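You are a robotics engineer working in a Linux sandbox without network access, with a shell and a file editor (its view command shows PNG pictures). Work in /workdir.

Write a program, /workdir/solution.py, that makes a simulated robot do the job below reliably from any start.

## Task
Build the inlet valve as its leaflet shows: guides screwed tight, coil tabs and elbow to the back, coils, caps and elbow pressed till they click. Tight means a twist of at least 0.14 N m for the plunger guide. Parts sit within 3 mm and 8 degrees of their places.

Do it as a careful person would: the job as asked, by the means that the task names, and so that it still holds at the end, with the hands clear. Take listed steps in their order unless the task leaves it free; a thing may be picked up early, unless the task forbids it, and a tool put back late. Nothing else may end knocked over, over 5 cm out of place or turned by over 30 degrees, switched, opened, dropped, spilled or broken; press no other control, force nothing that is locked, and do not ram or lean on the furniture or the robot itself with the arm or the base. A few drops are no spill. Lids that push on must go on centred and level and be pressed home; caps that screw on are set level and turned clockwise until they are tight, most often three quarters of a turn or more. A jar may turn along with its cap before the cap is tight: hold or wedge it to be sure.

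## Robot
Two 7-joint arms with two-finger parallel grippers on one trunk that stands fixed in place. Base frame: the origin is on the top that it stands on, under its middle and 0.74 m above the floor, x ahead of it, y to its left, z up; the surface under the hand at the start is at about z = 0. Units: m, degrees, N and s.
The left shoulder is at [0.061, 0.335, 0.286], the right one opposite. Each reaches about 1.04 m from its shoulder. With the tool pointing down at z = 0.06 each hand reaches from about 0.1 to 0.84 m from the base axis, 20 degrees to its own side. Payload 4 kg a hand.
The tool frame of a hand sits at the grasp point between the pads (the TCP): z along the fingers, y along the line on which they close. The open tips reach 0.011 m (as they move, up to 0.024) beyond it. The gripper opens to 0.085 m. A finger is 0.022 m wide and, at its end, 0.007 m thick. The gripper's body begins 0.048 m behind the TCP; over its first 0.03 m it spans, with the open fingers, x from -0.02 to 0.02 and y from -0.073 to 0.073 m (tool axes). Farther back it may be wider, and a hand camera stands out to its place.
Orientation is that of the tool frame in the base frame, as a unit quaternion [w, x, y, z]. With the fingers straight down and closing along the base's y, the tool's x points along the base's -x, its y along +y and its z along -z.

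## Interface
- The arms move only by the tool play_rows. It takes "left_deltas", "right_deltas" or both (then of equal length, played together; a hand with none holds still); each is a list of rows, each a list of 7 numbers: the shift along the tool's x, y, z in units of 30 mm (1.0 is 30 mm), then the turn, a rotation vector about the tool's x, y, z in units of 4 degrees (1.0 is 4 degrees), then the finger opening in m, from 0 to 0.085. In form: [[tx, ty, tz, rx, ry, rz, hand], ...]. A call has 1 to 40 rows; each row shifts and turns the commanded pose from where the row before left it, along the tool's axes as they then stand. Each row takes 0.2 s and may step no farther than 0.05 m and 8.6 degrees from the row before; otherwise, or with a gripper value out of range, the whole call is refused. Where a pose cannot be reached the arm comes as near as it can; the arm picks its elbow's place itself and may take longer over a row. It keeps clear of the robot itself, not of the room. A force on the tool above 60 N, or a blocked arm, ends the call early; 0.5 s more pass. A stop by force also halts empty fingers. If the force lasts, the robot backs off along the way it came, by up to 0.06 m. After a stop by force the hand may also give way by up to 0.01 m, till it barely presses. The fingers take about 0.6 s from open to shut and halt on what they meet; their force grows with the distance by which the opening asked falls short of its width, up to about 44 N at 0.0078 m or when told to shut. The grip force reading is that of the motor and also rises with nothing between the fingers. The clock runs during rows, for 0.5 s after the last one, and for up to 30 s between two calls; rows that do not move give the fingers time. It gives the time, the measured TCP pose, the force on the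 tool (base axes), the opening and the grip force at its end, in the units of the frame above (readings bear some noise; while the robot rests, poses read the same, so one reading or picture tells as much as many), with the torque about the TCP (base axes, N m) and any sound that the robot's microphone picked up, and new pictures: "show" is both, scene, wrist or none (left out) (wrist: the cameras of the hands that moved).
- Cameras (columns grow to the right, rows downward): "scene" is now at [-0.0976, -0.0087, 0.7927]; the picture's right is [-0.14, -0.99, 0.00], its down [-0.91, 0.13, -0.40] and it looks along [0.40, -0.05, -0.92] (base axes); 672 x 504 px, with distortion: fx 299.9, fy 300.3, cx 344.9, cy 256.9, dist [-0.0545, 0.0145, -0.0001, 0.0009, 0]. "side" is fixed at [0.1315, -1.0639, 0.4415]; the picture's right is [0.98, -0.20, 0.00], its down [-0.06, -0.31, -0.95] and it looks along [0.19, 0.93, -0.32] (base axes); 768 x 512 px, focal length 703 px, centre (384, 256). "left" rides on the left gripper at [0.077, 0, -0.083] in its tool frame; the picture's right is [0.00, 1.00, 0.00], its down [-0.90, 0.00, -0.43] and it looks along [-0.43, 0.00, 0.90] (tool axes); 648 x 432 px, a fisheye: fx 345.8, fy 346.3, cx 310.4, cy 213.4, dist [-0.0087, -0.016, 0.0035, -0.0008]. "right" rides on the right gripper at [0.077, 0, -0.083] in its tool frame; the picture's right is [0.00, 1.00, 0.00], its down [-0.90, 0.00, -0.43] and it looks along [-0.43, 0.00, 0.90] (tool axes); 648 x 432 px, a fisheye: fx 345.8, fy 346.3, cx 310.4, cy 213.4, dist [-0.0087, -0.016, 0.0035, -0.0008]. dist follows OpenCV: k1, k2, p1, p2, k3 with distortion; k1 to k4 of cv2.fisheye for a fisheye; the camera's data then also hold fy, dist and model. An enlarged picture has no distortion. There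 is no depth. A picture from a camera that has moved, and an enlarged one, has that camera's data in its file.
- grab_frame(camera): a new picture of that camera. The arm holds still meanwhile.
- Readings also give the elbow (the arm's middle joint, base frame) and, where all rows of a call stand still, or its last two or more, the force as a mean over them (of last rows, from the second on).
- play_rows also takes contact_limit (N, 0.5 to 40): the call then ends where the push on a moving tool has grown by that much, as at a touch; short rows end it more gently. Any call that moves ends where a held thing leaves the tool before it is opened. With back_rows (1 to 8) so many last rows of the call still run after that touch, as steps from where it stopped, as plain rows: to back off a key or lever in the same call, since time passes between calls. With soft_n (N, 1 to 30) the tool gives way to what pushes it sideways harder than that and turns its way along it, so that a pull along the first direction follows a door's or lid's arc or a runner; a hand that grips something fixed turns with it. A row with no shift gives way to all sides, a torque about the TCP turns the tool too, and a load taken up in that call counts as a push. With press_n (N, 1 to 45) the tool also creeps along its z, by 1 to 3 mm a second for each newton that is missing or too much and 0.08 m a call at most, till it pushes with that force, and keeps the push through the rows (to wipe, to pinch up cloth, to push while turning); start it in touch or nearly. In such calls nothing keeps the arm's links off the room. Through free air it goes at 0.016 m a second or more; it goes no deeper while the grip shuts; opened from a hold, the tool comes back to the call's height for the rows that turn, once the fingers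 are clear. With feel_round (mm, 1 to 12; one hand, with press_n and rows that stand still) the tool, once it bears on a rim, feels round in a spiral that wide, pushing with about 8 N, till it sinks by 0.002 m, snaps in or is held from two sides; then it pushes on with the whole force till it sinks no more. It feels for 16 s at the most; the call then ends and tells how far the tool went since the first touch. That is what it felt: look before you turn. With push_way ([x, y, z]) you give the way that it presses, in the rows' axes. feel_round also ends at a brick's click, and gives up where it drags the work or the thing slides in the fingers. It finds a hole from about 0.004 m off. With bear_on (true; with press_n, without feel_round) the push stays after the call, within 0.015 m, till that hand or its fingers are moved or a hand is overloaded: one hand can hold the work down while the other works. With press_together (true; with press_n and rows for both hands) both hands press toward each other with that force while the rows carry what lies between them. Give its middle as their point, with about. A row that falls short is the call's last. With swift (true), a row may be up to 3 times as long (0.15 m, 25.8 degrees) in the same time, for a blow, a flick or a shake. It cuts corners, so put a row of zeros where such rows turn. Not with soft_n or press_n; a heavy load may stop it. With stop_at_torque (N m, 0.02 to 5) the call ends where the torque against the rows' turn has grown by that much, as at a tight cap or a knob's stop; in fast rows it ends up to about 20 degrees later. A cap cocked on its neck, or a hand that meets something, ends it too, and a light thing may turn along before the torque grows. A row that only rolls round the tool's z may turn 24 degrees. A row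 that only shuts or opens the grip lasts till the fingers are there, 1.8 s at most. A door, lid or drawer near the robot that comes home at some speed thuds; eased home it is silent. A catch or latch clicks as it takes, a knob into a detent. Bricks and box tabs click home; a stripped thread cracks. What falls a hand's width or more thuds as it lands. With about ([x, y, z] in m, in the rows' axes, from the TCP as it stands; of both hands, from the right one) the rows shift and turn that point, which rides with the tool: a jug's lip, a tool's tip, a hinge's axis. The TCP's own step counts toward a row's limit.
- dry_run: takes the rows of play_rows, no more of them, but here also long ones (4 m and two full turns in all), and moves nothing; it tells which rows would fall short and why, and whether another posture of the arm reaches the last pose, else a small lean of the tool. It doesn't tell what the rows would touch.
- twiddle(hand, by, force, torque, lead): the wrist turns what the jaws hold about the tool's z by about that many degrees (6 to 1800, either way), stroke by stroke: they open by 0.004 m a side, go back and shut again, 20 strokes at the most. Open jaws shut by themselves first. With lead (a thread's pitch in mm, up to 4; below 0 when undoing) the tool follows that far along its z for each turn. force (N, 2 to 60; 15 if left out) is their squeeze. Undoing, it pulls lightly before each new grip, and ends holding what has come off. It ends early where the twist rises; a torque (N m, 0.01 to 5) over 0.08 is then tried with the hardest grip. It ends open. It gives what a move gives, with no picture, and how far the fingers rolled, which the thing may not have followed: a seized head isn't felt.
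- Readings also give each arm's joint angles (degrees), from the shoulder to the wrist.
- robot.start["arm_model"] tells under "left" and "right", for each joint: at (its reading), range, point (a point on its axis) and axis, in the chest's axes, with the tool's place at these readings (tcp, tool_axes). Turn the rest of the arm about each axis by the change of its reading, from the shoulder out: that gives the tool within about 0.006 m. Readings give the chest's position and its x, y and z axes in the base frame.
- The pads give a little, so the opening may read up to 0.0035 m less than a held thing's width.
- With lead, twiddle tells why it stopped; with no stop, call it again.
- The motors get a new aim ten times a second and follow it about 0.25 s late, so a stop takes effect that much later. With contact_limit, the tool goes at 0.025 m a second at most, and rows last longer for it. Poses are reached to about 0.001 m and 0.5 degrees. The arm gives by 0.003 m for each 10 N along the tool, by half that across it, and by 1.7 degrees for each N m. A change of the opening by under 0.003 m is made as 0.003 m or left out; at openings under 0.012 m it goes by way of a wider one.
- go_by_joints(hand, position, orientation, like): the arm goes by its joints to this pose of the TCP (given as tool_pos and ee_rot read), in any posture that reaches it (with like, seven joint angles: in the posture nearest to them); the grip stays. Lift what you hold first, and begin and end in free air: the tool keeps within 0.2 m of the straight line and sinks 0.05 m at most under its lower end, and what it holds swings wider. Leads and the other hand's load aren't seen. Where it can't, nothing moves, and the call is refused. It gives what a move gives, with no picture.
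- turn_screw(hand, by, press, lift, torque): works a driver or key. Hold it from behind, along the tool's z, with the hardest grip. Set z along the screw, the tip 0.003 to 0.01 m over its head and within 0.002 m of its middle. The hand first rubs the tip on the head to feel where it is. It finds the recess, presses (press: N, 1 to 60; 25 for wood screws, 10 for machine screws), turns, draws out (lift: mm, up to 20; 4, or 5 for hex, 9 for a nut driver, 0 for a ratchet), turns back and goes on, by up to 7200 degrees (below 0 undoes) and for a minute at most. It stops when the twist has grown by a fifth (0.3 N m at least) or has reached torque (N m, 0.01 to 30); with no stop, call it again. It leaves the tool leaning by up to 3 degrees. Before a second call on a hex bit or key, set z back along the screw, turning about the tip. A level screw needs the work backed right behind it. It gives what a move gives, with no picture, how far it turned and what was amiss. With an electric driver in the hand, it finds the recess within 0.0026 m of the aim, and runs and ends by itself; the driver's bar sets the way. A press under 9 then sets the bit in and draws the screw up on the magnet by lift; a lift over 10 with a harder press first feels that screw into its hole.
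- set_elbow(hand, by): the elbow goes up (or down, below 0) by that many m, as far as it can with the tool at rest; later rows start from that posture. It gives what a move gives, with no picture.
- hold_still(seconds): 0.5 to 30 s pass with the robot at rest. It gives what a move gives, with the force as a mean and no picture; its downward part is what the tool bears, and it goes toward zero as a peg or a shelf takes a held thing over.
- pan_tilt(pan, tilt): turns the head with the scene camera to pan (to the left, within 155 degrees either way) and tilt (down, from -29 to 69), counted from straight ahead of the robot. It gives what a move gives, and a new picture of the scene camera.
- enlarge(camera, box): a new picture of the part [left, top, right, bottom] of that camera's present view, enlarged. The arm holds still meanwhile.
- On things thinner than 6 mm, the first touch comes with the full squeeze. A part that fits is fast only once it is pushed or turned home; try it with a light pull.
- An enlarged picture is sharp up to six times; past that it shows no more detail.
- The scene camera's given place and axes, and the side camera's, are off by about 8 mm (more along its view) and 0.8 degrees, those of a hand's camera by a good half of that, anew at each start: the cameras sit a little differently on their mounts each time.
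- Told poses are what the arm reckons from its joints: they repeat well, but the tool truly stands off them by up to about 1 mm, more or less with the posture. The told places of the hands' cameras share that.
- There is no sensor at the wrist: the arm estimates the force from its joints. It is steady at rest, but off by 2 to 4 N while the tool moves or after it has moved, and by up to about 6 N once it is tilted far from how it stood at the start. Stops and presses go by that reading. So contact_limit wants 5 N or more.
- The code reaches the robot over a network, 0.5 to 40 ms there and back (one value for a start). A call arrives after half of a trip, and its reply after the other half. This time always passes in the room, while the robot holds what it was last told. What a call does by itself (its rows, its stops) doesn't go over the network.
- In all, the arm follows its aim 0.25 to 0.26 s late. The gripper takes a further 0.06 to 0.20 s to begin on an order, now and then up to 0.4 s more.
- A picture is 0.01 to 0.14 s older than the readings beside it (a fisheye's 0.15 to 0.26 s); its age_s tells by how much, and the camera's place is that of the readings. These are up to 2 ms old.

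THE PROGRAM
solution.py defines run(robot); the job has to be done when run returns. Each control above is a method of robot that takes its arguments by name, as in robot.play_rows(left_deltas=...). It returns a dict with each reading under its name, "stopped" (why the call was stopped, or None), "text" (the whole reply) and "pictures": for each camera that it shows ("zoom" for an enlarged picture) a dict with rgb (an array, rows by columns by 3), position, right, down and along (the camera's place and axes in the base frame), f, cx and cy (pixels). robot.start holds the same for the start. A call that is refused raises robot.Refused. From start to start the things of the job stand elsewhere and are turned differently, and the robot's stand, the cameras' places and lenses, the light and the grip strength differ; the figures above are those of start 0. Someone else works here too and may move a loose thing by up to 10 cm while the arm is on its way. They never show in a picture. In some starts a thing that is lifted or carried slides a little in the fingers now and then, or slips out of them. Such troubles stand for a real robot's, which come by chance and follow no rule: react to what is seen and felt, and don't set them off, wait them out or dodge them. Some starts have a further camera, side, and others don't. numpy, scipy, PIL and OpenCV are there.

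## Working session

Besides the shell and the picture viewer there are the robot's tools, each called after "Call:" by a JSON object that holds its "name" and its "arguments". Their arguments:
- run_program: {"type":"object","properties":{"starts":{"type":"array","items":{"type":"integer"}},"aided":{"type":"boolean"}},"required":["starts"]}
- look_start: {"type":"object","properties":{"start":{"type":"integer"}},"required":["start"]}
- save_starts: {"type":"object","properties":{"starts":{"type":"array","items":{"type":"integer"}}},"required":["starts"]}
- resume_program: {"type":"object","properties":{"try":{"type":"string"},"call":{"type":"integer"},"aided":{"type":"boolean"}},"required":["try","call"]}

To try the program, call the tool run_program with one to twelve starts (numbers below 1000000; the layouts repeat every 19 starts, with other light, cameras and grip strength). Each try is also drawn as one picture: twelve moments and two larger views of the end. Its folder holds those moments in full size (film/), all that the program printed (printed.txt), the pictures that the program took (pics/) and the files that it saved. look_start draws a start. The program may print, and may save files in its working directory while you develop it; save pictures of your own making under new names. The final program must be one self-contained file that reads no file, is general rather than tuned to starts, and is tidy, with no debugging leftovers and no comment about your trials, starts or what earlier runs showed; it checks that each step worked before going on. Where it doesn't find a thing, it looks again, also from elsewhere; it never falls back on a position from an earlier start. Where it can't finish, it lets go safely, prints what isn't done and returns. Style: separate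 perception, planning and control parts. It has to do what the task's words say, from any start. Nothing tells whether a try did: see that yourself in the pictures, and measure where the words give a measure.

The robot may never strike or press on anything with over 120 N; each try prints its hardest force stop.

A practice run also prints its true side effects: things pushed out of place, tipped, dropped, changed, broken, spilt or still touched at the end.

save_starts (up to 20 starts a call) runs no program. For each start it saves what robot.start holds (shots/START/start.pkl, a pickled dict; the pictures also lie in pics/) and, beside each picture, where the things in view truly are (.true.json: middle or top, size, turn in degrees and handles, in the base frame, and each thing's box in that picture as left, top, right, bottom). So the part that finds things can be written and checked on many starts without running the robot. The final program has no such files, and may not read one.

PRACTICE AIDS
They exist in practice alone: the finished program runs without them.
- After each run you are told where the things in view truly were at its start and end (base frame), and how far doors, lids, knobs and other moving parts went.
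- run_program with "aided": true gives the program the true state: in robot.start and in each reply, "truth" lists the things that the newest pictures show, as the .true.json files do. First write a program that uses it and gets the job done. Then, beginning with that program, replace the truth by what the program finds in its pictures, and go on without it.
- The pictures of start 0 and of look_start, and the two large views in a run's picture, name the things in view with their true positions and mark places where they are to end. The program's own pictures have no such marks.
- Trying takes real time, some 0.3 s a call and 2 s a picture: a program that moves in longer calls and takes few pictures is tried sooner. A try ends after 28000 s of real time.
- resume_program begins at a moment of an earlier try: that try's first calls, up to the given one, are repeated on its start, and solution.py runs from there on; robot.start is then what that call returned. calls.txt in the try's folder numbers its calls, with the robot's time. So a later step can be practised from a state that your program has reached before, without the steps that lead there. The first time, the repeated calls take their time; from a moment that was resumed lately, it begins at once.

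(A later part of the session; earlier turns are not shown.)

```bash
cd /workdir && cat src/f_planning.py src/f_plans.py
```

```text
class Dice:
    """Small random costs, so that a choice that has failed is not simply made again."""

    def __init__(self):
        self.random = np.random.default_rng(0)
        self.unrest = 0.0

    def __call__(self, count):
        return self.unrest * self.random.random(count)


@functools.lru_cache(maxsize=None)
def bare_hand(opening_mm):
    return Cloud(hand_shape(opening_mm)[1])


def hand_cloud(opening, load=None):
    """Points all over the hand, and over the part that it carries (a Thing in the tool frame)."""
    if load is None:
        return bare_hand(round(opening / MM))
    return Cloud(np.vstack([hand_shape(round(opening / MM))[1], carry(load.pose, load.kind.model.skin(3 * MM)[0])]))


def lean(poses):
    """How far the tool points away from straight down."""
    return angle_between(poses[..., :3, 2], -UP)


def camera_place(tool):
    return (tool @ CAMERA_ON_TOOL)[..., :3, 3]


def share_hidden(blinds, target, size, eye):
    around = target + size * np.vstack([np.eye(3), -np.eye(3)[:2], np.zeros(3)]) / 2
    return np.mean(np.any([np.zeros(len(around))] + [
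        model.hides(carry(inverse(pose), around), carry(inverse(pose), eye)) for model, pose in blinds], axis=0))


def vantage(arm, bench, target, distance, slant, seen_from, dice, size=20 * MM):
    """A tool pose from which the hand camera sees the target beside the fingers, and its cost.

    slant is the wanted angle between the line of sight and the vertical; seen_from lists the
    places of earlier views, which the new one should differ from.
    """
    spot = carry(CAMERA_ON_TOOL, distance * turn("x", 12)[:3, 2])
    own_slant = angle_between(spot - CAMERA_ON_TOOL[:3, 3], UP)
    headings, slants = (grid.ravel() for grid in np.meshgrid(range(0, 360, 15), slant + np.arange(-24, 25, 12)))
    poses = shifts(target) @ turns("z", headings) @ turns("y", own_slant - slants) @ TOOL_DOWN @ shifts(-spot)
    eyes = camera_place(poses)
    cost = arm.kinematics.strain(poses, 0) + np.abs(slants - slant) / 20 + 2 * ramp(poses[:, 0, 3], 0.14, 0.04)
    cost += angle_between(poses[:, :3, 0], arm.pose[:3, 0]) / 200 + dice(len(poses))
    cost += 2 * ramp(-OUTWARD[arm.side] * target[1], 0.1, 0.3)     # far across, the told poses are less true
    for eye in seen_from:
        cost += 3 * ramp(angle_between(eyes - target, eye - target), 40, 0)
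    cost[arm.cloud.clearance(poses, bench.obstacles(arm.side)) < 12 * MM] = np.inf
    tried, blinds = np.argsort(cost)[:16], bench.blinds(target, size)
    cost = cost[tried] + [3 * share_hidden(blinds, target, size, eye) for eye in eyes[tried]]
    return poses[tried[cost.argmin()]], cost.min()


def keeps_clear(cloud, poses, obstacles, room=12 * MM):
    """Whether the hand keeps this room to each obstacle, or about as much as it has at the ends of the poses."""
    return all(gaps.min() >= min(room, gaps[0] - 1.5 * MM, gaps[-1] - 1.5 * MM)
               for gaps in (cloud.clearance(poses, [obstacle]) for obstacle in obstacles))


def routes(arm, bench, goals, floor, roundabout, leeway):
    """Free ways, as lists of postures, to a pose that is clear of a floor and leads on down through the goals.

    leeway is how far the hand may cut into the margin round the robot's own body.
    """
    kinematics, cloud, first = arm.kinematics, arm.cloud, arm.angles

    def cleared(poses):
        return shifts(np.maximum(floor - cloud.lowest(poses), 0)[..., None] * UP) @ poses

    def stops(last):
        yield [last]
        if not roundabout:
            return
        middle = (first + last) / 2
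        for x, y in ((0.32, 0.05), (0.3, -0.1), (0.38, 0.2), (0.42, -0.15)):
            upright = kinematics.postures(cleared(shift(x, y * OUTWARD[arm.side]) @ TOOL_DOWN))[0]
            yield [np.array([*upright[:6], middle[6]]), last]
        yield [np.array([middle[0] / 2, -20, 0, 120, *middle[4:]]), last]

    for chain in itertools.chain(*zip(*map(stops, kinematics.postures_after(first, cleared(goals[0]), *goals)))):
        way = [first]
        for stop in chain:
            way += kinematics.way(way[-1], stop, cleared)
        angles = np.vstack([np.linspace(a, b, 2 + int(np.abs(b - a).max() / 2)) for a, b in zip(way, way[1:])])
        poses = kinematics.pose(angles)
        if (cloud.clearance(raised(poses, -arm.sag), [thing.body for thing in bench.things]).min() > 12 * MM
                and keeps_clear(cloud, poses, bench.fixtures)
                and keeps_clear(cloud, poses, [(ROBOT[arm.side], np.eye(4))], -leeway)):
            yield way[1:]


def stepped(poses, stride, swing):
    """The poses after the first, with enough more between them to keep each step small."""
    result = []
    for a, b in zip(poses, poses[1:]):
        distance, angle = apart(a, b)
        count = max(1, int(np.ceil(max(distance / stride, angle / swing))))
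        result += [between(a, b, (i + 1) / count) for i in range(count)]
    return result


# ======================================================================================
# Planning, part 2: how to take a part, where to put it, and how to reach it in the valve
# ======================================================================================

# The hand camera's line of sight to the pads.
SIGHT = Cloud(np.linspace(CAMERA_ON_TOOL[:3, 3], (0.02, 0, 0), 24))


@dataclasses.dataclass(eq=False)
class Plan:
    """How an arm takes a thing and where it puts it."""

    arm: "Arm"
    thing: Thing
    grip: np.ndarray            # the tool's pose in the thing's frame
    width: float
    opening: float
    goal: np.ndarray            # the thing's pose when it is let go
    release: float
    final: bool                 # whether the goal is in the valve
    cost: float


def tightness(gap):
    """What it costs to pass something by so little."""
    return np.where(gap > 0.8 * MM, 2 * ramp(gap, 3 * MM, 0.5 * MM) ** 2, np.inf)


def room_for(poses, width, obstacles, own):
    """The best opening for a hand that comes down to each pose and shuts on a width, and what that costs."""
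    def gaps(opening, chosen, heights, obstacles):
        stack = np.vstack([raised(poses[chosen], z * MM) for z in heights])
        return hand_cloud(opening).clearance(stack, obstacles, 4 * MM).reshape(len(heights), -1).min(0)

    shut = tightness(gaps(width, slice(None), [0], obstacles))
    openings, costs = np.zeros(len(poses)), np.full(len(poses), np.inf)
    for spare, penalty in ((16 * MM, 0.0), (10 * MM, 0.4), (6.5 * MM, 1.0)):
        chosen = np.flatnonzero(costs > shut + penalty)
        if len(chosen):
            cost = np.maximum(shut[chosen], tightness(gaps(width + spare, chosen, range(0, 40, 7), obstacles + own)))
            openings[chosen[cost + penalty < costs[chosen]]] = width + spare
            costs[chosen] = np.minimum(costs[chosen], cost + penalty)
    return openings, costs + 0.7 * (SIGHT.clearance(poses, obstacles, 4 * MM) < 3 * MM)


def clears_itself(kind, grips, width):
    """Whether the pads can shut without the hand meeting any other part of the thing."""
    hand, own = hand_cloud(width + 2 * MM), [(kind.model, np.eye(4))]
    return np.minimum(hand.clearance(grips, own, MM), hand.clearance(grips @ shift(z=MM), own, MM)) > 0.3 * MM


@functools.lru_cache(maxsize=None)
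def pinch_frame(hold, sign, approach):
    """The tool's axes at the middle of a hold, turned about the closing line by the approach."""
    closing = sign * np.array(hold.closing or (0, 1, 0), float)
    down = -UP if abs(closing[2]) < 0.5 else np.array([1.0, 0, 0])
    return frame(np.array([np.cross(closing, down), closing, down]).T, hold.contacts.mean(0)) @ turn("y", approach)


@functools.lru_cache(maxsize=400)
def pinches(kind, hold, sign, approach):
    """Tool poses in the part's frame that put the pads on a hold from one direction, and their costs."""
    tip = tip_reach(hold.width)
    grips = pinch_frame(hold, sign, approach) @ shifts(
        [(x * MM, 0, depth * MM - tip) for x in range(-16, 17, 2) for depth in range(-12, 16)])
    contacts = carry(inverse(grips), hold.contacts)
    covered = (np.abs(contacts[..., 0]) < PAD_HALF_WIDTH - MM) & (np.abs(contacts[..., 2] - tip + 18 * MM) < 17.5 * MM)
    count = covered.sum(-1)
    off_centre = np.abs((contacts[..., 0] * covered).sum(-1)) / np.maximum(count, 1) / PAD_HALF_WIDTH
    costs = 4 * ramp(count, min(12, len(hold.contacts)), 2) ** 2 + ramp(count, 22, 6) + off_centre
    usable = count >= 3
    usable[usable] = clears_itself(kind, grips[usable], hold.width)
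    return grips[usable], costs[usable]


@dataclasses.dataclass(eq=False)
class Destination:
    """Poses, alike but for place and heading, at which a thing may be let go; and what each costs."""

    goals: np.ndarray
    costs: np.ndarray
    most_lean: float
    final: bool


def directions(hold, pose):
    """The ways from which a hold may be taken: a spin about the thing's z axis, a side and an approach."""
    if hold.closing is not None:
        return itertools.product([0], (1, -1), range(-180, 180, 5))
    if abs(pose[2, 2]) > 0.99:
        return itertools.product(range(0, 360, 15), [1], range(-180, 180, 10))
    spins = [uphill(pose) + flip + roll for flip in (0, 180) for roll in (-28, -14, 0, 14, 28)]
    return itertools.product(spins, [1], range(-180, 180, 5))


def finger_costs(bench, kind, pose, destination, width, grips):
    """What it costs that the fingers come near the thing on their way down, or near the valve in the end."""
    tips = np.array([(x, y, tip_reach(width)) for x in np.linspace(-1, 1, 5) * PAD_HALF_WIDTH
                     for y in (width / 2 + MM, width / 2 + 6 * MM)])
    costs = np.zeros(len(grips))
    if destination.final:
        in_valve = inverse(bench.valve.pose) @ destination.goals[0] @ grips
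        costs += tightness(bench.valve.kind.model.distance(carry(in_valve, tips)).min(1))
    if abs(pose[2, 2]) < 0.99:
        edges = np.vstack([tips[[1, -1]] - back * MM * UP for back in (0, 8, 16, 24)])
        falling = inverse(pose) @ np.stack([raised(pose @ grips, z * MM) for z in range(0, 37, 6)])
        costs += 3 * ramp(kind.model.distance(carry(falling, edges)).min((0, 2)), 4 * MM, 0) ** 2
    return costs


def grasps(bench, kind, pose, destination):
    """Grips, widths and costs for each direction from which a thing can be taken and also put down.

    Beside the best grip there is a higher one, for where the hand is short of room.
    """
    goal, found = destination.goals[0], []
    for hold in kind.holds:
        hand = hand_cloud(hold.width + 6 * MM)
        for spin, sign, approach in directions(hold, pose):
            axes = turns("z", spin) @ pinch_frame(hold, sign, approach)
            here, there = pose @ axes, goal @ axes
            slope = max(abs(here[2, 1]), abs(there[2, 1]))
            if slope > 0.5 or here[2, 2] > -0.24 or there[2, 2] > -np.cos(np.radians(destination.most_lean + 3)):
                continue
            grips, costs = pinches(kind, hold, sign, approach)
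            grips = turns("z", spin) @ grips
            costs = costs + hold.cost + 3 * slope
            for owner, tool, level in ((pose, here, kind.model.lowest(pose)), (goal, there, BOARD_TOP)):
                costs += tightness(hand.lowest(tool) + (owner @ grips)[:, 2, 3] - tool[2, 3] - level)
                costs += 0.3 * (lean(tool) > 4) + (lean(tool) / 70) ** 3
            heights = (pose @ grips)[:, 2, 3]
            for _ in range(2):
                tried = np.argsort(costs)[:min(120, np.isfinite(costs).sum())]
                if not len(tried):
                    break
                totals = costs[tried] + finger_costs(bench, kind, pose, destination, hold.width, grips[tried])
                best = tried[totals.argmin()]
                if np.isfinite(totals.min()) and (kind.round or clears_itself(kind, grips[[best]], hold.width)[0]):
                    end_on = ramp(angle_between(camera_place(grips[best]) - kind.model.bounds[0], UP), 28, 10)
                    found.append((grips[best], hold.width, totals.min() + end_on))
                costs = np.where(heights > heights[best] + 5 * MM, costs + 0.5, np.inf)
    return [np.array(column) for column in zip(*found)] or [np.zeros((0, 4, 4)), np.zeros(0), np.zeros(0)]


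def outlook(arms, bench, kind, poses, destination):
    """Roughly what it will cost to bring a thing from each of these poses on to a destination."""
    all_grips, widths, all_costs = grasps(bench, kind, poses[0], destination)
    best = np.full(len(poses), np.inf)
    for width in set(widths):
        chosen = np.flatnonzero(widths == width)[np.argsort(all_costs[widths == width])[:24]]
        grips = all_grips[chosen]
        costs = all_costs[chosen] + room_for(poses[0] @ grips, width, [], [(kind.model, poses[0])])[1]
        for arm in arms:
            onward = (arm.kinematics.strain(destination.goals[::5] @ grips[:, None]) + destination.costs[::5]).min(1)
            total = costs + onward + arm.kinematics.strain(poses[:, None] @ grips)
            for choice in np.argsort(total, axis=1).T[:3]:
                cost = total[np.arange(len(poses)), choice]
                better = np.flatnonzero(cost < best - 0.3)
                room = room_for(poses[better] @ grips[choice[better]], width, bench.obstacles(arm.side), [])[1]
                best[better] = np.minimum(best[better], cost[better] + room)
    return best


def plan_move(arm, bench, thing, choices, destination, dice, ceiling):
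    """The best way for one arm to bring a thing to a destination for less than the ceiling, or None."""
    grips, widths, costs = choices
    picks, places = thing.pose @ grips, destination.goals @ grips[:, None]
    swing = np.abs(wrapped(heading(places @ turn("z", 90)) - heading(picks @ turn("z", 90))[:, None]))
    total = ((costs + dice(len(costs)) + arm.kinematics.strain(picks))[:, None] + arm.kinematics.strain(places)
             + destination.costs + dice(len(destination.costs)) + swing / 400 + 0.5 * arm.parked)
    obstacles, own = bench.obstacles(arm.side), [(thing.kind.model, thing.pose)]
    openings, releases = np.full(len(picks), -1.0), np.full(total.shape, -1.0)
    for _ in range(40):
        rows, columns = np.unravel_index(np.argsort(total, axis=None)[:32], total.shape)
        if releases[rows[0], columns[0]] >= 0 or total[rows[0], columns[0]] >= ceiling:
            break
        for width in set(widths[rows]):
            fresh = np.unique(rows[(openings[rows] < 0) & (widths[rows] == width)])
            if len(fresh):
                openings[fresh], extra = room_for(picks[fresh], width, obstacles, own)
                total[fresh] += extra[:, None]
            fresh = (releases[rows, columns] < 0) & (widths[rows] == width) & (total[rows, columns] < ceiling)
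            if fresh.any():
                pairs = rows[fresh], columns[fresh]
                releases[pairs], extra = room_for(places[pairs], width, obstacles, [])
                total[pairs] += extra
    total[releases < 0] = np.inf
    row, column = np.unravel_index(total.argmin(), total.shape)
    if total[row, column] >= ceiling:
        return None
    return Plan(arm, thing, grips[row], widths[row], openings[row], destination.goals[column],
                releases[row, column], destination.final, total[row, column])


def free_spots(bench, thing):
    """Roomy spots on the board, spread out, best near the thing's way to the valve; and their costs."""
    spots = carry(bench.board, np.array([(x, y, BOARD_TOP) for x in np.arange(-0.12, 0.11, 0.02)
                                         for y in np.arange(-0.3, 0.31, 0.02)]))
    room = np.min([other.kind.model.distance(carry(inverse(other.pose), spots + 10 * MM * UP))
                   for other in bench.things], axis=0)
    costs = np.where(room > thing.radius + 5 * MM, 2 * ramp(room, 75 * MM, 25 * MM), np.inf)
    costs += np.linalg.norm(spots - thing.middle, axis=1) + np.linalg.norm(spots - bench.valve.middle, axis=1)
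    for place in bench.shunned:
        costs += 5 * (np.linalg.norm((spots - place)[:, :2], axis=1) < 50 * MM)
    chosen = []
    for index in np.argsort(costs):
        if all(np.linalg.norm(spots[index] - spots[i]) > 70 * MM for i in chosen):
            chosen.append(index)
    return spots[chosen[:10]], costs[chosen[:10]] - costs.min()


def resting_poses(kind, spots, tilt, spin):
    """Poses at each of the spots and at all headings in which a thing just touches the board."""
    pose = turn("y", tilt) @ turn("z", spin) @ shifts(-kind.model.bounds[0])
    poses = turns("z", range(0, 360, 20)) @ raised(pose, -kind.model.lowest(pose))
    return (shifts(spots)[:, None] @ poses).reshape(-1, 4, 4)


def stations(thing):
    """The (tilt, spin, cost) of each rest in which a thing may be put down on its way, the handiest first."""
    kind, own_spin = thing.kind, 180 - uphill(thing.pose)
    found = [(*kind.rests[0], kind.unsteady), (*kind.rests[1], 0)]
    if thing.tilt > 170 and not kind.reversible:
        found.append((*kind.rests[2], 5))
    if thing.tilt > 5 and not (kind.round and abs(thing.tilt - kind.rests[1][0]) < 10):
        found.append((thing.tilt, own_spin, 3))
    return [(tilt, own_spin if kind.round else spin, cost) for tilt, spin, cost in found]


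def destinations(arms, bench, thing, step, reluctance):
    """A thing's home, and then its stations on the board, each with the cost of going on to an earlier one."""
    kind = thing.kind
    homes = bench.valve.pose @ step.home @ turns("z", range(0, 360, 15) if kind.round else [0])
    found = [Destination(homes, np.zeros(len(homes)), step.lean, True)]
    yield found[0]
    spots, spot_costs = free_spots(bench, thing)
    for tilt, spin, cost in stations(thing):
        settled = resting_poses(kind, spots, tilt, spin)
        onward = np.min([outlook(arms, bench, kind, settled, later) for later in found], axis=0)
        costs = np.repeat(spot_costs, len(settled) // len(spots)) + reluctance + cost + onward
        released = resting_poses(kind, spots, tilt or min(kind.righting, thing.tilt), spin)
        found.append(Destination(released, costs, 73, False))
        yield found[-1]


def plan_next(arms, bench, thing, step, dice, reluctance, due=True):
    """The best next move for a thing: into the valve if it is due, or onto the board in a handy pose; or None.

    dice(count) gives small random costs, and reluctance is what a further move is taken to cost.
    """
    kind, bench, best = thing.kind, bench.without(thing), None
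    readings = [thing, dataclasses.replace(thing, pose=thing.pose @ kind.flip)] if kind.reversible else [thing]
    for rank, destination in enumerate(destinations(arms, bench, thing, step, reluctance), 1):
        for reading in readings if due or not destination.final else ():
            choices = grasps(bench, kind, reading.pose, destination)
            for arm in sorted(arms, key=lambda arm: arm.parked) if len(choices[0]) else ():
                best = plan_move(arm, bench, reading, choices, destination, dice, best.cost if best else np.inf) or best
        if best and best.cost < reluctance * rank + 1.5:
            break
    return best


def ways_out(bench, thing, dice):
    """Level shifts along which a thing can slide to where it has more room, and their costs."""
    obstacles = bench.obstacles("left")
    compass = turns("z", range(0, 360, 15))[:, :3, 0]
    body, ways = Cloud(carry(thing.pose, thing.kind.model.skin(2 * MM)[0])), 40 * MM * compass
    gaps = np.min([body.clearance(shifts(share * ways + 2 * MM * UP), obstacles, 2 * MM)
                   for share in (0.1, 0.25, 0.5, 0.75)], axis=0)
    low = np.array([*thing.middle[:2], thing.kind.model.lowest(thing.pose) + 5 * MM])
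    around = (low + ways)[:, None] + np.vstack([compass * (thing.radius + more * MM) for more in (0, 10, 20)])
    crowded = np.any([model.distance(carry(inverse(pose), around)) < 0 for model, pose in obstacles], axis=0)
    astray = np.linalg.norm(low + ways - bench.board[:3, 3], axis=1)
    return ways, 8 * crowded.mean(1) + 8 * ramp(gaps, 0.5 * MM, -6 * MM) + 10 * astray + dice(len(ways))


def plan_drag(arms, bench, thing, dice):
    """For a thing that is hemmed in: the arm, its pose with shut tips on the thing's top, and the way to drag it."""
    bench, points = bench.without(thing), carry(thing.pose, thing.kind.model.skin(MM)[0])
    top = points[points[:, 2] > points[:, 2].max() - 0.7 * MM].mean(0)
    tips = [turn("y", slant) @ TOOL_DOWN @ shift(-x * MM, -y * MM, -tip_reach(0)) for y in (0, -5, 5)
            for slant, x in ((0, 0), (0, -8), (0, 8), (20, -11), (-20, 11), (40, -11), (-40, 11))]
    poses = (shifts(top) @ turns("z", range(0, 360, 15))[:, None] @ np.array(tips)).reshape(-1, 4, 4)
    off_centre = np.linalg.norm(carry(poses, tip_reach(0) * UP[None])[:, 0] - top, axis=1)
    (ways, way_costs), hand, options = ways_out(bench, thing, dice), hand_cloud(0), []

    def squeeze(arm, chosen, moves):
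        stack = np.vstack([shifts(move) @ poses[chosen] for move in moves])
        return tightness(hand.clearance(stack, bench.obstacles(arm.side), 4 * MM).reshape(len(moves), -1).min(0))

    for arm in arms:
        costs = arm.kinematics.strain(poses) + 100 * off_centre + lean(poses) / 30 + dice(len(poses)) + 0.5 * arm.parked
        costs += squeeze(arm, slice(None), np.outer((0, 15, 30), UP) * MM)
        chosen = np.argsort(costs)[:30]
        for index in np.argsort(way_costs)[:6]:
            total = costs[chosen] + way_costs[index] + squeeze(arm, chosen, np.outer((0.25, 0.5, 0.75, 1), ways[index]))
            options.append((total.min(), arm, poses[chosen[total.argmin()]], ways[index]))
    cost, *best = min(options, key=lambda option: option[0])
    if not np.isfinite(cost):
        raise Setback(f"there is no way to reach the {thing.kind.name}")
    return best


def upright_pose(valve, step, height, opening, headings):
    """Tool poses that hold the finger tips on a step's axis at a height over its home."""
    return valve.pose @ step.home @ shift(z=height + tip_reach(opening)) @ turns("z", headings) @ TOOL_DOWN


def plan_upright(arms, bench, step, height, opening, dice, headings, swing):
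    """The arm and the heading with most room for working on a fitted part from above.

    The bench must not hold that part. The hand has to be free to turn clockwise by the swing.
    """
    swept = np.array(headings)[:, None] - np.linspace(0, swing, 1 + int(np.ceil(abs(swing) / 15)))
    poses, options = upright_pose(bench.valve, step, height, opening, swept), []
    for arm in arms:
        obstacles = bench.obstacles(arm.side)
        gaps = hand_cloud(opening).clearance(poses.reshape(-1, 4, 4), obstacles, 8 * MM).reshape(swept.shape)
        costs = (tightness(gaps / 2) + arm.kinematics.strain(poses)).max(1)
        costs += (0.7 * (SIGHT.clearance(poses[:, 0], obstacles, 4 * MM) < 3 * MM) + dice(len(costs))
                  + 1.5 * arm.parked + np.abs(arm.kinematics.postures(poses)[..., 0, 6]).mean(1) / 200)
        options.append((costs.min(), arm, headings[costs.argmin()]))
    cost, arm, chosen = min(options, key=lambda option: option[0])
    if not np.isfinite(cost):
        raise Setback(f"no room for the hand over the {step}")
    return arm, chosen
```

```bash
cd /workdir && sh build.sh && md5sum solution.py && cat src/g_control.py src/e_kinematics.py && grep -n -B2 -A14 "^FEET\|^ROBOT" src/b_catalogue.py
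```

```text
2707 solution.py
b17de66ddeb20a4872593349062d0dff  solution.py


# ======================================================================================
# Control, part 1: moving an arm, gripping and taking pictures
# ======================================================================================

class Arm:
    """One arm with its hand and camera. Both arms share the dict of the latest readings."""

    def __init__(self, robot, side, readings):
        self.robot, self.side, self.readings = robot, side, readings
        chest = frame(np.array(readings["chest axes"]).T, readings["chest position"])
        self.kinematics = Kinematics(robot.start["arm_model"][side], chest)
        self.lens = robot.start["pictures"][side]
        self.mounting = np.eye(4)
        self.opening = FULL_OPENING
        self.parked = False
        self.grey = None        # the board's tone in the latest picture that showed it
        self.sounds = []
        self.held_width = 0.0
        self.load = None        # the Thing in the fingers, with its pose in the tool frame

    def call(self, control, **arguments):
        try:
            reply = getattr(self.robot, control)(**arguments)
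        except self.robot.Refused as refusal:
            raise Setback(f"{control} was refused: {refusal}") from None
        self.readings.update(reply)
        if reply.get("heard"):
            self.sounds.append(str(reply["heard"]))
        return reply

    def reading(self, name):
        return np.array(self.readings[f"{self.side}_{name}"])

    @property
    def pose(self):
        return frame(Rotation.from_quat(np.roll(self.reading("ee_rot"), -1)).as_matrix(), self.reading("tool_pos"))

    @property
    def angles(self):
        return self.reading("joint angles") * self.kinematics.signs

    @property
    def gap(self):
        return self.opening if self.load is None else self.held_width

    @property
    def cloud(self):
        return hand_cloud(self.gap, self.load)

    @property
    def sag(self):
        """How much more room the hand needs below it, as a load may slide down in the fingers."""
        return 0.0 if self.load is None else 15 * MM

    @property
    def retreat(self):
        """How far the hand has to go up to be clear of the work."""
        return np.clip(0.12 - self.cloud.lowest(self.pose), 0, 70 * MM) + 2 * self.sag

    def rows(self, moves):
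        """The argument that has this hand make steps of three shifts and a rotation vector each."""
        scale = np.repeat([30 * MM, np.radians(4)], 3)
        return {f"{self.side}_deltas": [[*map(float, move / scale), float(self.opening)] for move in moves]}

    def moves(self, poses, stride=45 * MM, swing=8):
        way = [self.pose] + stepped([self.pose, *poses], stride, swing)
        return [move_between(a, b) for a, b in zip(way, way[1:])]

    def play(self, moves, **options):
        """Plays steps until they end or a call stops."""
        for first in range(0, len(moves), 40):
            reply = self.call("play_rows", **self.rows(moves[first:first + 40]), **options)
            if reply["stopped"]:
                break
        return reply

    def follow(self, poses, stride=45 * MM, swing=8, **options):
        return self.play(self.moves(poses, stride, swing) + [np.zeros(6)], **options)

    def stay(self, rows, **options):
        return self.play(np.zeros((rows, 6)), **options)

    def is_at(self, pose, distance=3 * MM, angle=2.0):
        return np.all(np.less(apart(self.pose, pose), (distance, angle)))

    def travel(self, bench, goal, *onward):
        """Goes to a pose in free air, in a posture from which the hand can go on to further ones."""
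        self.parked = False
        straight = np.array([self.pose, *stepped([self.pose, goal], 5 * MM, 3)])
        if not (self.is_at(goal, 30 * MM, 20) and keeps_clear(self.cloud, straight, bench.obstacles(self.side))):
            self.cross(bench, [goal, *onward])
        care = dict(stride=5 * MM, swing=4, contact_limit=8) if self.load else {}
        stopped = not self.is_at(goal) and self.follow([goal], **care)["stopped"]
        if stopped or not self.is_at(goal, 5 * MM, 3):
            raise Setback(f"the {self.side} arm does not reach its goal")

    def cross(self, bench, goals):
        """Goes up, no higher than it has to, and by the joints to a pose over the first goal."""
        failures = 0
        for floor, roundabout, leeway in ((0.075, False, 3), (0.1, False, 3), (0.135, True, 3), (0.135, True, 3),
                                          (0.18, True, 3), (0.22, True, 3), (0.18, True, 15)):
            self.rise_over(floor + self.sag)
            found = routes(self, bench, goals, floor + self.sag, roundabout, leeway * MM)
            route = next(itertools.islice(found, failures // 2, None), None)
            if route and all(map(self.hop, route)):
                return
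            failures += route is not None
            if roundabout:
                self.draw_back(bench)
        raise Setback(f"the {self.side} arm finds no way to its goal")

    def draw_back(self, bench):
        """Goes a little way toward the middle of the board, where there is more room to turn."""
        goal = shifts(70 * MM * unit((bench.board[:3, 3] - self.pose[:3, 3]) * (1, 1, 0))) @ self.pose
        if keeps_clear(self.cloud, np.array([self.pose, *stepped([self.pose, goal], 10 * MM, 3)]),
                       bench.obstacles(self.side), 0.0):
            self.follow([goal], 25 * MM)

    def hop(self, angles):
        """Goes to a posture by the joints or, if the robot refuses that, by rows; tells whether it got there."""
        pose, arrived = self.kinematics.pose(angles), True
        try:
            reply = self.call("go_by_joints", hand=self.side, position=pose[:3, 3].tolist(),
                              orientation=np.roll(Rotation.from_matrix(pose[:3, :3]).as_quat(), 1).tolist(),
                              like=(angles * self.kinematics.signs).tolist())
        except Setback:
            reply = self.follow(self.kinematics.pose(np.linspace(self.angles, angles, 12)[1:]), 20 * MM, 5)
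            arrived = self.is_at(pose, 10 * MM, 5) and np.abs(self.angles - angles).max() < 25
        if reply["stopped"]:
            raise Setback(f"the {self.side} arm was stopped on its way: {reply['stopped']}")
        if np.linalg.norm(self.reading("ft_force")) > 14:
            raise Setback(f"the {self.side} hand has met something on its way")
        return arrived

    def resting_angles(self):
        return np.array([25 * OUTWARD[self.side], 0, 0, 75, 0, 100, np.clip(self.angles[6], -100, 100)])

    def park(self, bench):
        if not self.parked:
            self.travel(bench, self.kinematics.pose(self.resting_angles()))
            self.parked = True

    def settle(self, goal):
        """Makes a short move, and then good what it fell short by."""
        for near, share in ((0.3, 1.0), (0.4, 1.0), (0.5, 0.6), (0.8, 0.5), (1.0, 0.5)):
            if self.is_at(goal, near * MM, near + 0.1):
                break
            stopped = self.follow([between(self.pose, goal, share)])["stopped"]
            if stopped:
                raise Setback(f"the {self.side} hand was stopped: {stopped}")
        if not self.is_at(goal, 2.5 * MM, 2):
            raise Setback(f"the {self.side} hand fell short of its goal")

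    def lower(self, goal, slowly=6 * MM):
        """Goes to a pose, the last of the way slowly, unless it touches something; tells how far above it is."""
        near = raised(goal, np.clip(self.pose[2, 3] - goal[2, 3], 0, slowly))
        self.play(self.moves([near, *stepped([near, goal], 1.5 * MM, 2)], 5 * MM, 2), contact_limit=7)
        return self.pose[2, 3] - goal[2, 3]

    def rise(self, height):
        return self.follow([raised(self.pose, height)], 15 * MM)

    def draw_out(self, height):
        """Lifts the load by stages, and tells whether it came free. If it drags the valve along, it goes back."""
        start = self.pose
        for stage in stepped([start, raised(start, height)], 12 * MM, 8):
            self.follow([stage])
            if self.reading("ft_force")[2] < -10:
                self.follow([start], 5 * MM)
                return False
        return True

    def rise_over(self, floor):
        """Lifts the hand until all of it, and its load, is over a height."""
        height = floor - self.cloud.lowest(self.pose)
        stopped = height > 3 * MM and self.follow([raised(self.pose, height)], 30 * MM)["stopped"]
        if stopped:
            raise Setback(f"the {self.side} hand was stopped on its way up: {stopped}")

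    def press(self, force, rows=8, **options):
        """Pushes straight down."""
        return self.stay(rows, press_n=force, push_way=(-self.pose[2, :3]).tolist(), **options)

    def grip(self, opening):
        self.opening = float(np.clip(opening, 0, FULL_OPENING))
        self.stay(2)
        return float(self.reading("width"))

    def let_go(self, opening):
        self.load = None
        self.grip(opening)

    def picture(self, bench, target, radius):
        """An enlarged view of a ball round the target."""
        sight = carry(inverse(self.pose @ CAMERA_ON_TOOL @ self.mounting), target)
        focal, size = self.lens["f"], np.array(self.lens["rgb"].shape[1::-1])
        middle = (self.lens["cx"], self.lens["cy"]) + focal * unit(sight[:2]) * np.radians(angle_between(sight, UP))
        half = int(np.clip(focal * np.arctan(radius / np.linalg.norm(sight)), 54, size.min() / 2 - 1))
        middle = np.clip(np.rint(middle), half, size - half).astype(int)
        reply = self.call("enlarge", camera=self.side, box=[*map(int, middle - half), *map(int, middle + half)])
        view = View(reply["pictures"]["zoom"], self.pose, self.mounting)
        view.blinds = [(hand_shape(round(self.gap / MM))[0], self.pose)]
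        view.distance, tone = np.linalg.norm(sight), board_grey(view, bench)
        view.grey = self.grey = tone if tone is not None else self.grey if self.grey is not None else np.full(3, 4.5)
        return view


# ======================================================================================
# Planning, part 1: what the arms can reach, where to look from, and routes
# ======================================================================================

class Kinematics:
    """An arm's joints and its tool's pose. Angles count in degrees about +z and +y in turn."""

    def __init__(self, model, chest):
        move, points, axes = chest, [], []
        for at, point, axis in zip(model["at"], np.array(model["point"]), np.array(model["axis"])):
            points.append(carry(move, point))
            axes.append(move[:3, :3] @ axis)
            move = move @ shifts(point) @ turn(axis, -at) @ shifts(-point)
        tool = move @ frame(np.array(model["tool_axes"]).T, model["tcp"])
        self.signs = np.sign(np.array(axes)[:, 1:].sum(1))
        self.shoulder = np.array([*points[0][:2], points[1][2]])
        self.upper, self.fore = points[3][2] - points[1][2], points[5][2] - points[3][2]
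        self.aside, self.crank = points[5][1] - points[0][1], points[2][1] - points[0][1]
        self.hand = shifts(-points[5]) @ tool

    def pose(self, angles):
        base, lift, swivel, bend, twist, pitch, roll = np.moveaxis(angles, -1, 0)
        return (shifts(self.shoulder) @ turns("z", base) @ turns("y", lift) @ shift(y=self.crank)
                @ turns("z", swivel) @ shift(0, self.aside - self.crank, self.upper) @ turns("y", bend)
                @ shift(z=self.fore) @ turns("z", twist) @ turns("y", pitch) @ turns("z", roll) @ self.hand)

    def postures(self, poses):
        """The angles for each pose with the elbow straight up, and the wrist folded one way and the other."""
        wrists = poses @ inverse(self.hand)
        x, y, z = np.moveaxis(wrists[..., :3, 3] - self.shoulder, -1, 0)
        out = np.sqrt(np.maximum(x * x + y * y - self.aside ** 2, 1e-6))
        base = np.degrees(np.arctan2(y, x) - np.arctan2(self.aside, out))
        cosine = (out * out + z * z - self.upper ** 2 - self.fore ** 2) / (2 * self.upper * self.fore)
        bend = np.arccos(np.clip(cosine, -1, 1))
        lift = np.arctan2(out, z) - np.arctan2(self.fore * np.sin(bend), self.upper + self.fore * np.cos(bend))
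        rest = turns("y", -np.degrees(lift + bend)) @ turns("z", -base) @ wrists
        twist = np.degrees(np.arctan2(rest[..., 1, 2], rest[..., 0, 2]))
        pitch = np.degrees(np.arccos(np.clip(rest[..., 2, 2], -1, 1)))
        roll = np.degrees(np.arctan2(rest[..., 2, 1], -rest[..., 2, 0]))
        arm = [base, np.degrees(lift), 0 * base, np.degrees(bend)]
        return np.stack([np.stack(arm + [twist, pitch, roll], -1),
                         np.stack(arm + [wrapped(twist + 180), -pitch, wrapped(roll + 180)], -1)], -2)

    def off_pole(self, angles):
        """How near the arm comes to the head's pole, seen from above."""
        base, lift, _, bend = np.moveaxis(np.radians(angles[..., :4]), -1, 0)
        way = np.stack([np.cos(base), np.sin(base)], -1)
        out = np.clip(-way @ self.shoulder[:2], 0, np.abs(self.upper * np.sin(lift) + self.fore * np.sin(lift + bend)))
        return np.linalg.norm(self.shoulder[:2] + out[..., None] * way, axis=-1)

    def awkwardness(self, angles):
        """About 0 for an easy posture, 1 and more near the joints' ends, infinite beyond them."""
        base, _, _, bend, twist, pitch, roll = np.moveaxis(np.abs(angles), -1, 0)
        elbow_out = self.upper * np.sin(np.radians(angles[..., :2])).prod(-1) * np.sign(self.shoulder[1])
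        near = np.stack([ramp(base, 70, 120), ramp(bend, 132, 143), ramp(bend, 55, 15), ramp(twist, 80, 165),
                         ramp(pitch, 98, 114), ramp(roll, 130, 168), ramp(elbow_out, 0.14, 0.22),
                         ramp(self.off_pole(angles), 0.132, 0.1)])
        return np.where(near.max(0) < 1, 2 * (near ** 2).sum(0) + 0.5 * ramp(pitch, 20, 0), np.inf)

    def burdens(self, *poses):
        """For each way of folding the wrist, how awkward it is to go through a few poses in turn."""
        postures = self.postures(np.stack(poses))
        costs, jumps = self.awkwardness(postures), np.abs(np.diff(postures, axis=0)).max((0, -1), initial=0) > 90
        return np.maximum(costs[-1], np.minimum(costs.max(0) + 8 * jumps, 8))

    def strain(self, poses, headroom=60 * MM):
        """How awkward it is to come down to each pose."""
        return self.burdens(raised(poses, headroom), poses).min(-1)

    def postures_after(self, first, *poses):
        """The angles for a pose from which the arm can go on through the others, the handiest first."""
        postures = self.postures(poses[0])
        costs = np.minimum(self.burdens(*poses), 20) + np.abs(postures - first).sum(1) / 200
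        return [postures[i] for i in np.argsort(costs) if costs[i] < costs.min() + 4]

    def way(self, first, last, cleared):
        """Postures that lead from one to another in short hops, the last among them.

        The wrist's joints turn evenly, and the tool goes round the shoulder; cleared(poses) lifts it where needed.
        The tool swings wider where the elbow would have to fold too far.
        """
        shares = np.linspace(0, 1, 2 + int(np.abs(last - first).max() / 40))[1:-1, None]
        ends = self.pose(np.array([first, last]))[:, :3, 3] - self.shoulder
        polar = np.stack([np.hypot(ends[:, 0], ends[:, 1]), np.arctan2(ends[:, 1], ends[:, 0]), ends[:, 2]], 1)
        out, around, up = (polar[0] + shares * (polar[1] - polar[0])).T
        angles = first + shares * (last - first)
        for _ in range(10):
            poses = self.pose(angles)
            poses[:, :3, 3] = self.shoulder + np.stack([out * np.cos(around), out * np.sin(around), up], 1)
            angles[:, :4] += 0.5 * (self.postures(cleared(poses))[:, 0, :4] - angles[:, :4])
        angles[:, 3] = np.minimum(angles[:, 3], max(138, first[3], last[3]))
        return [*angles, last]
151-# What each arm has to keep off, in the base frame: the head's pole, both arms' feet, the other arm at rest.
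152-OUTWARD = {"left": 1, "right": -1}
153:FEET = Model([Turned((0, 0), (50, 0), (50, 47), (0, 47)), Block((-120, -28, 88), (77, 28, 111)),
154-              Block((-50, -40, 0), (40, 40, 900), rounding=30),
155-              *(Block((12, y - 48, -50), (108, y + 48, 340), rounding=47) for y in (-330, 330))], 0.05)
156:ROBOT = {side: Model([*FEET.solids, Block((-60, -50, 0), (50, 50, 900), rounding=40),
157-                      Block((0, -sign * 270, -50), (120, -sign * 390, 360), rounding=59),
158-                      Block((-8, -sign * 262, 200), (133, -sign * 408, 780), rounding=68),
159-                      Block((240, -sign * 360, 445), (460, -sign * 580, 900), rounding=70)], 0.05)
160-         for side, sign in OUTWARD.items()}
161-
162-
163-@dataclasses.dataclass(eq=False)
164-class Step:
165-    """One part of the leaflet: where the part ends in the valve, and how it gets there."""
166-
167-    kind: Kind
168-    where: str
169-    home: np.ndarray
170-    clear: float                # how far above its home it is free of all that it goes over or into
```

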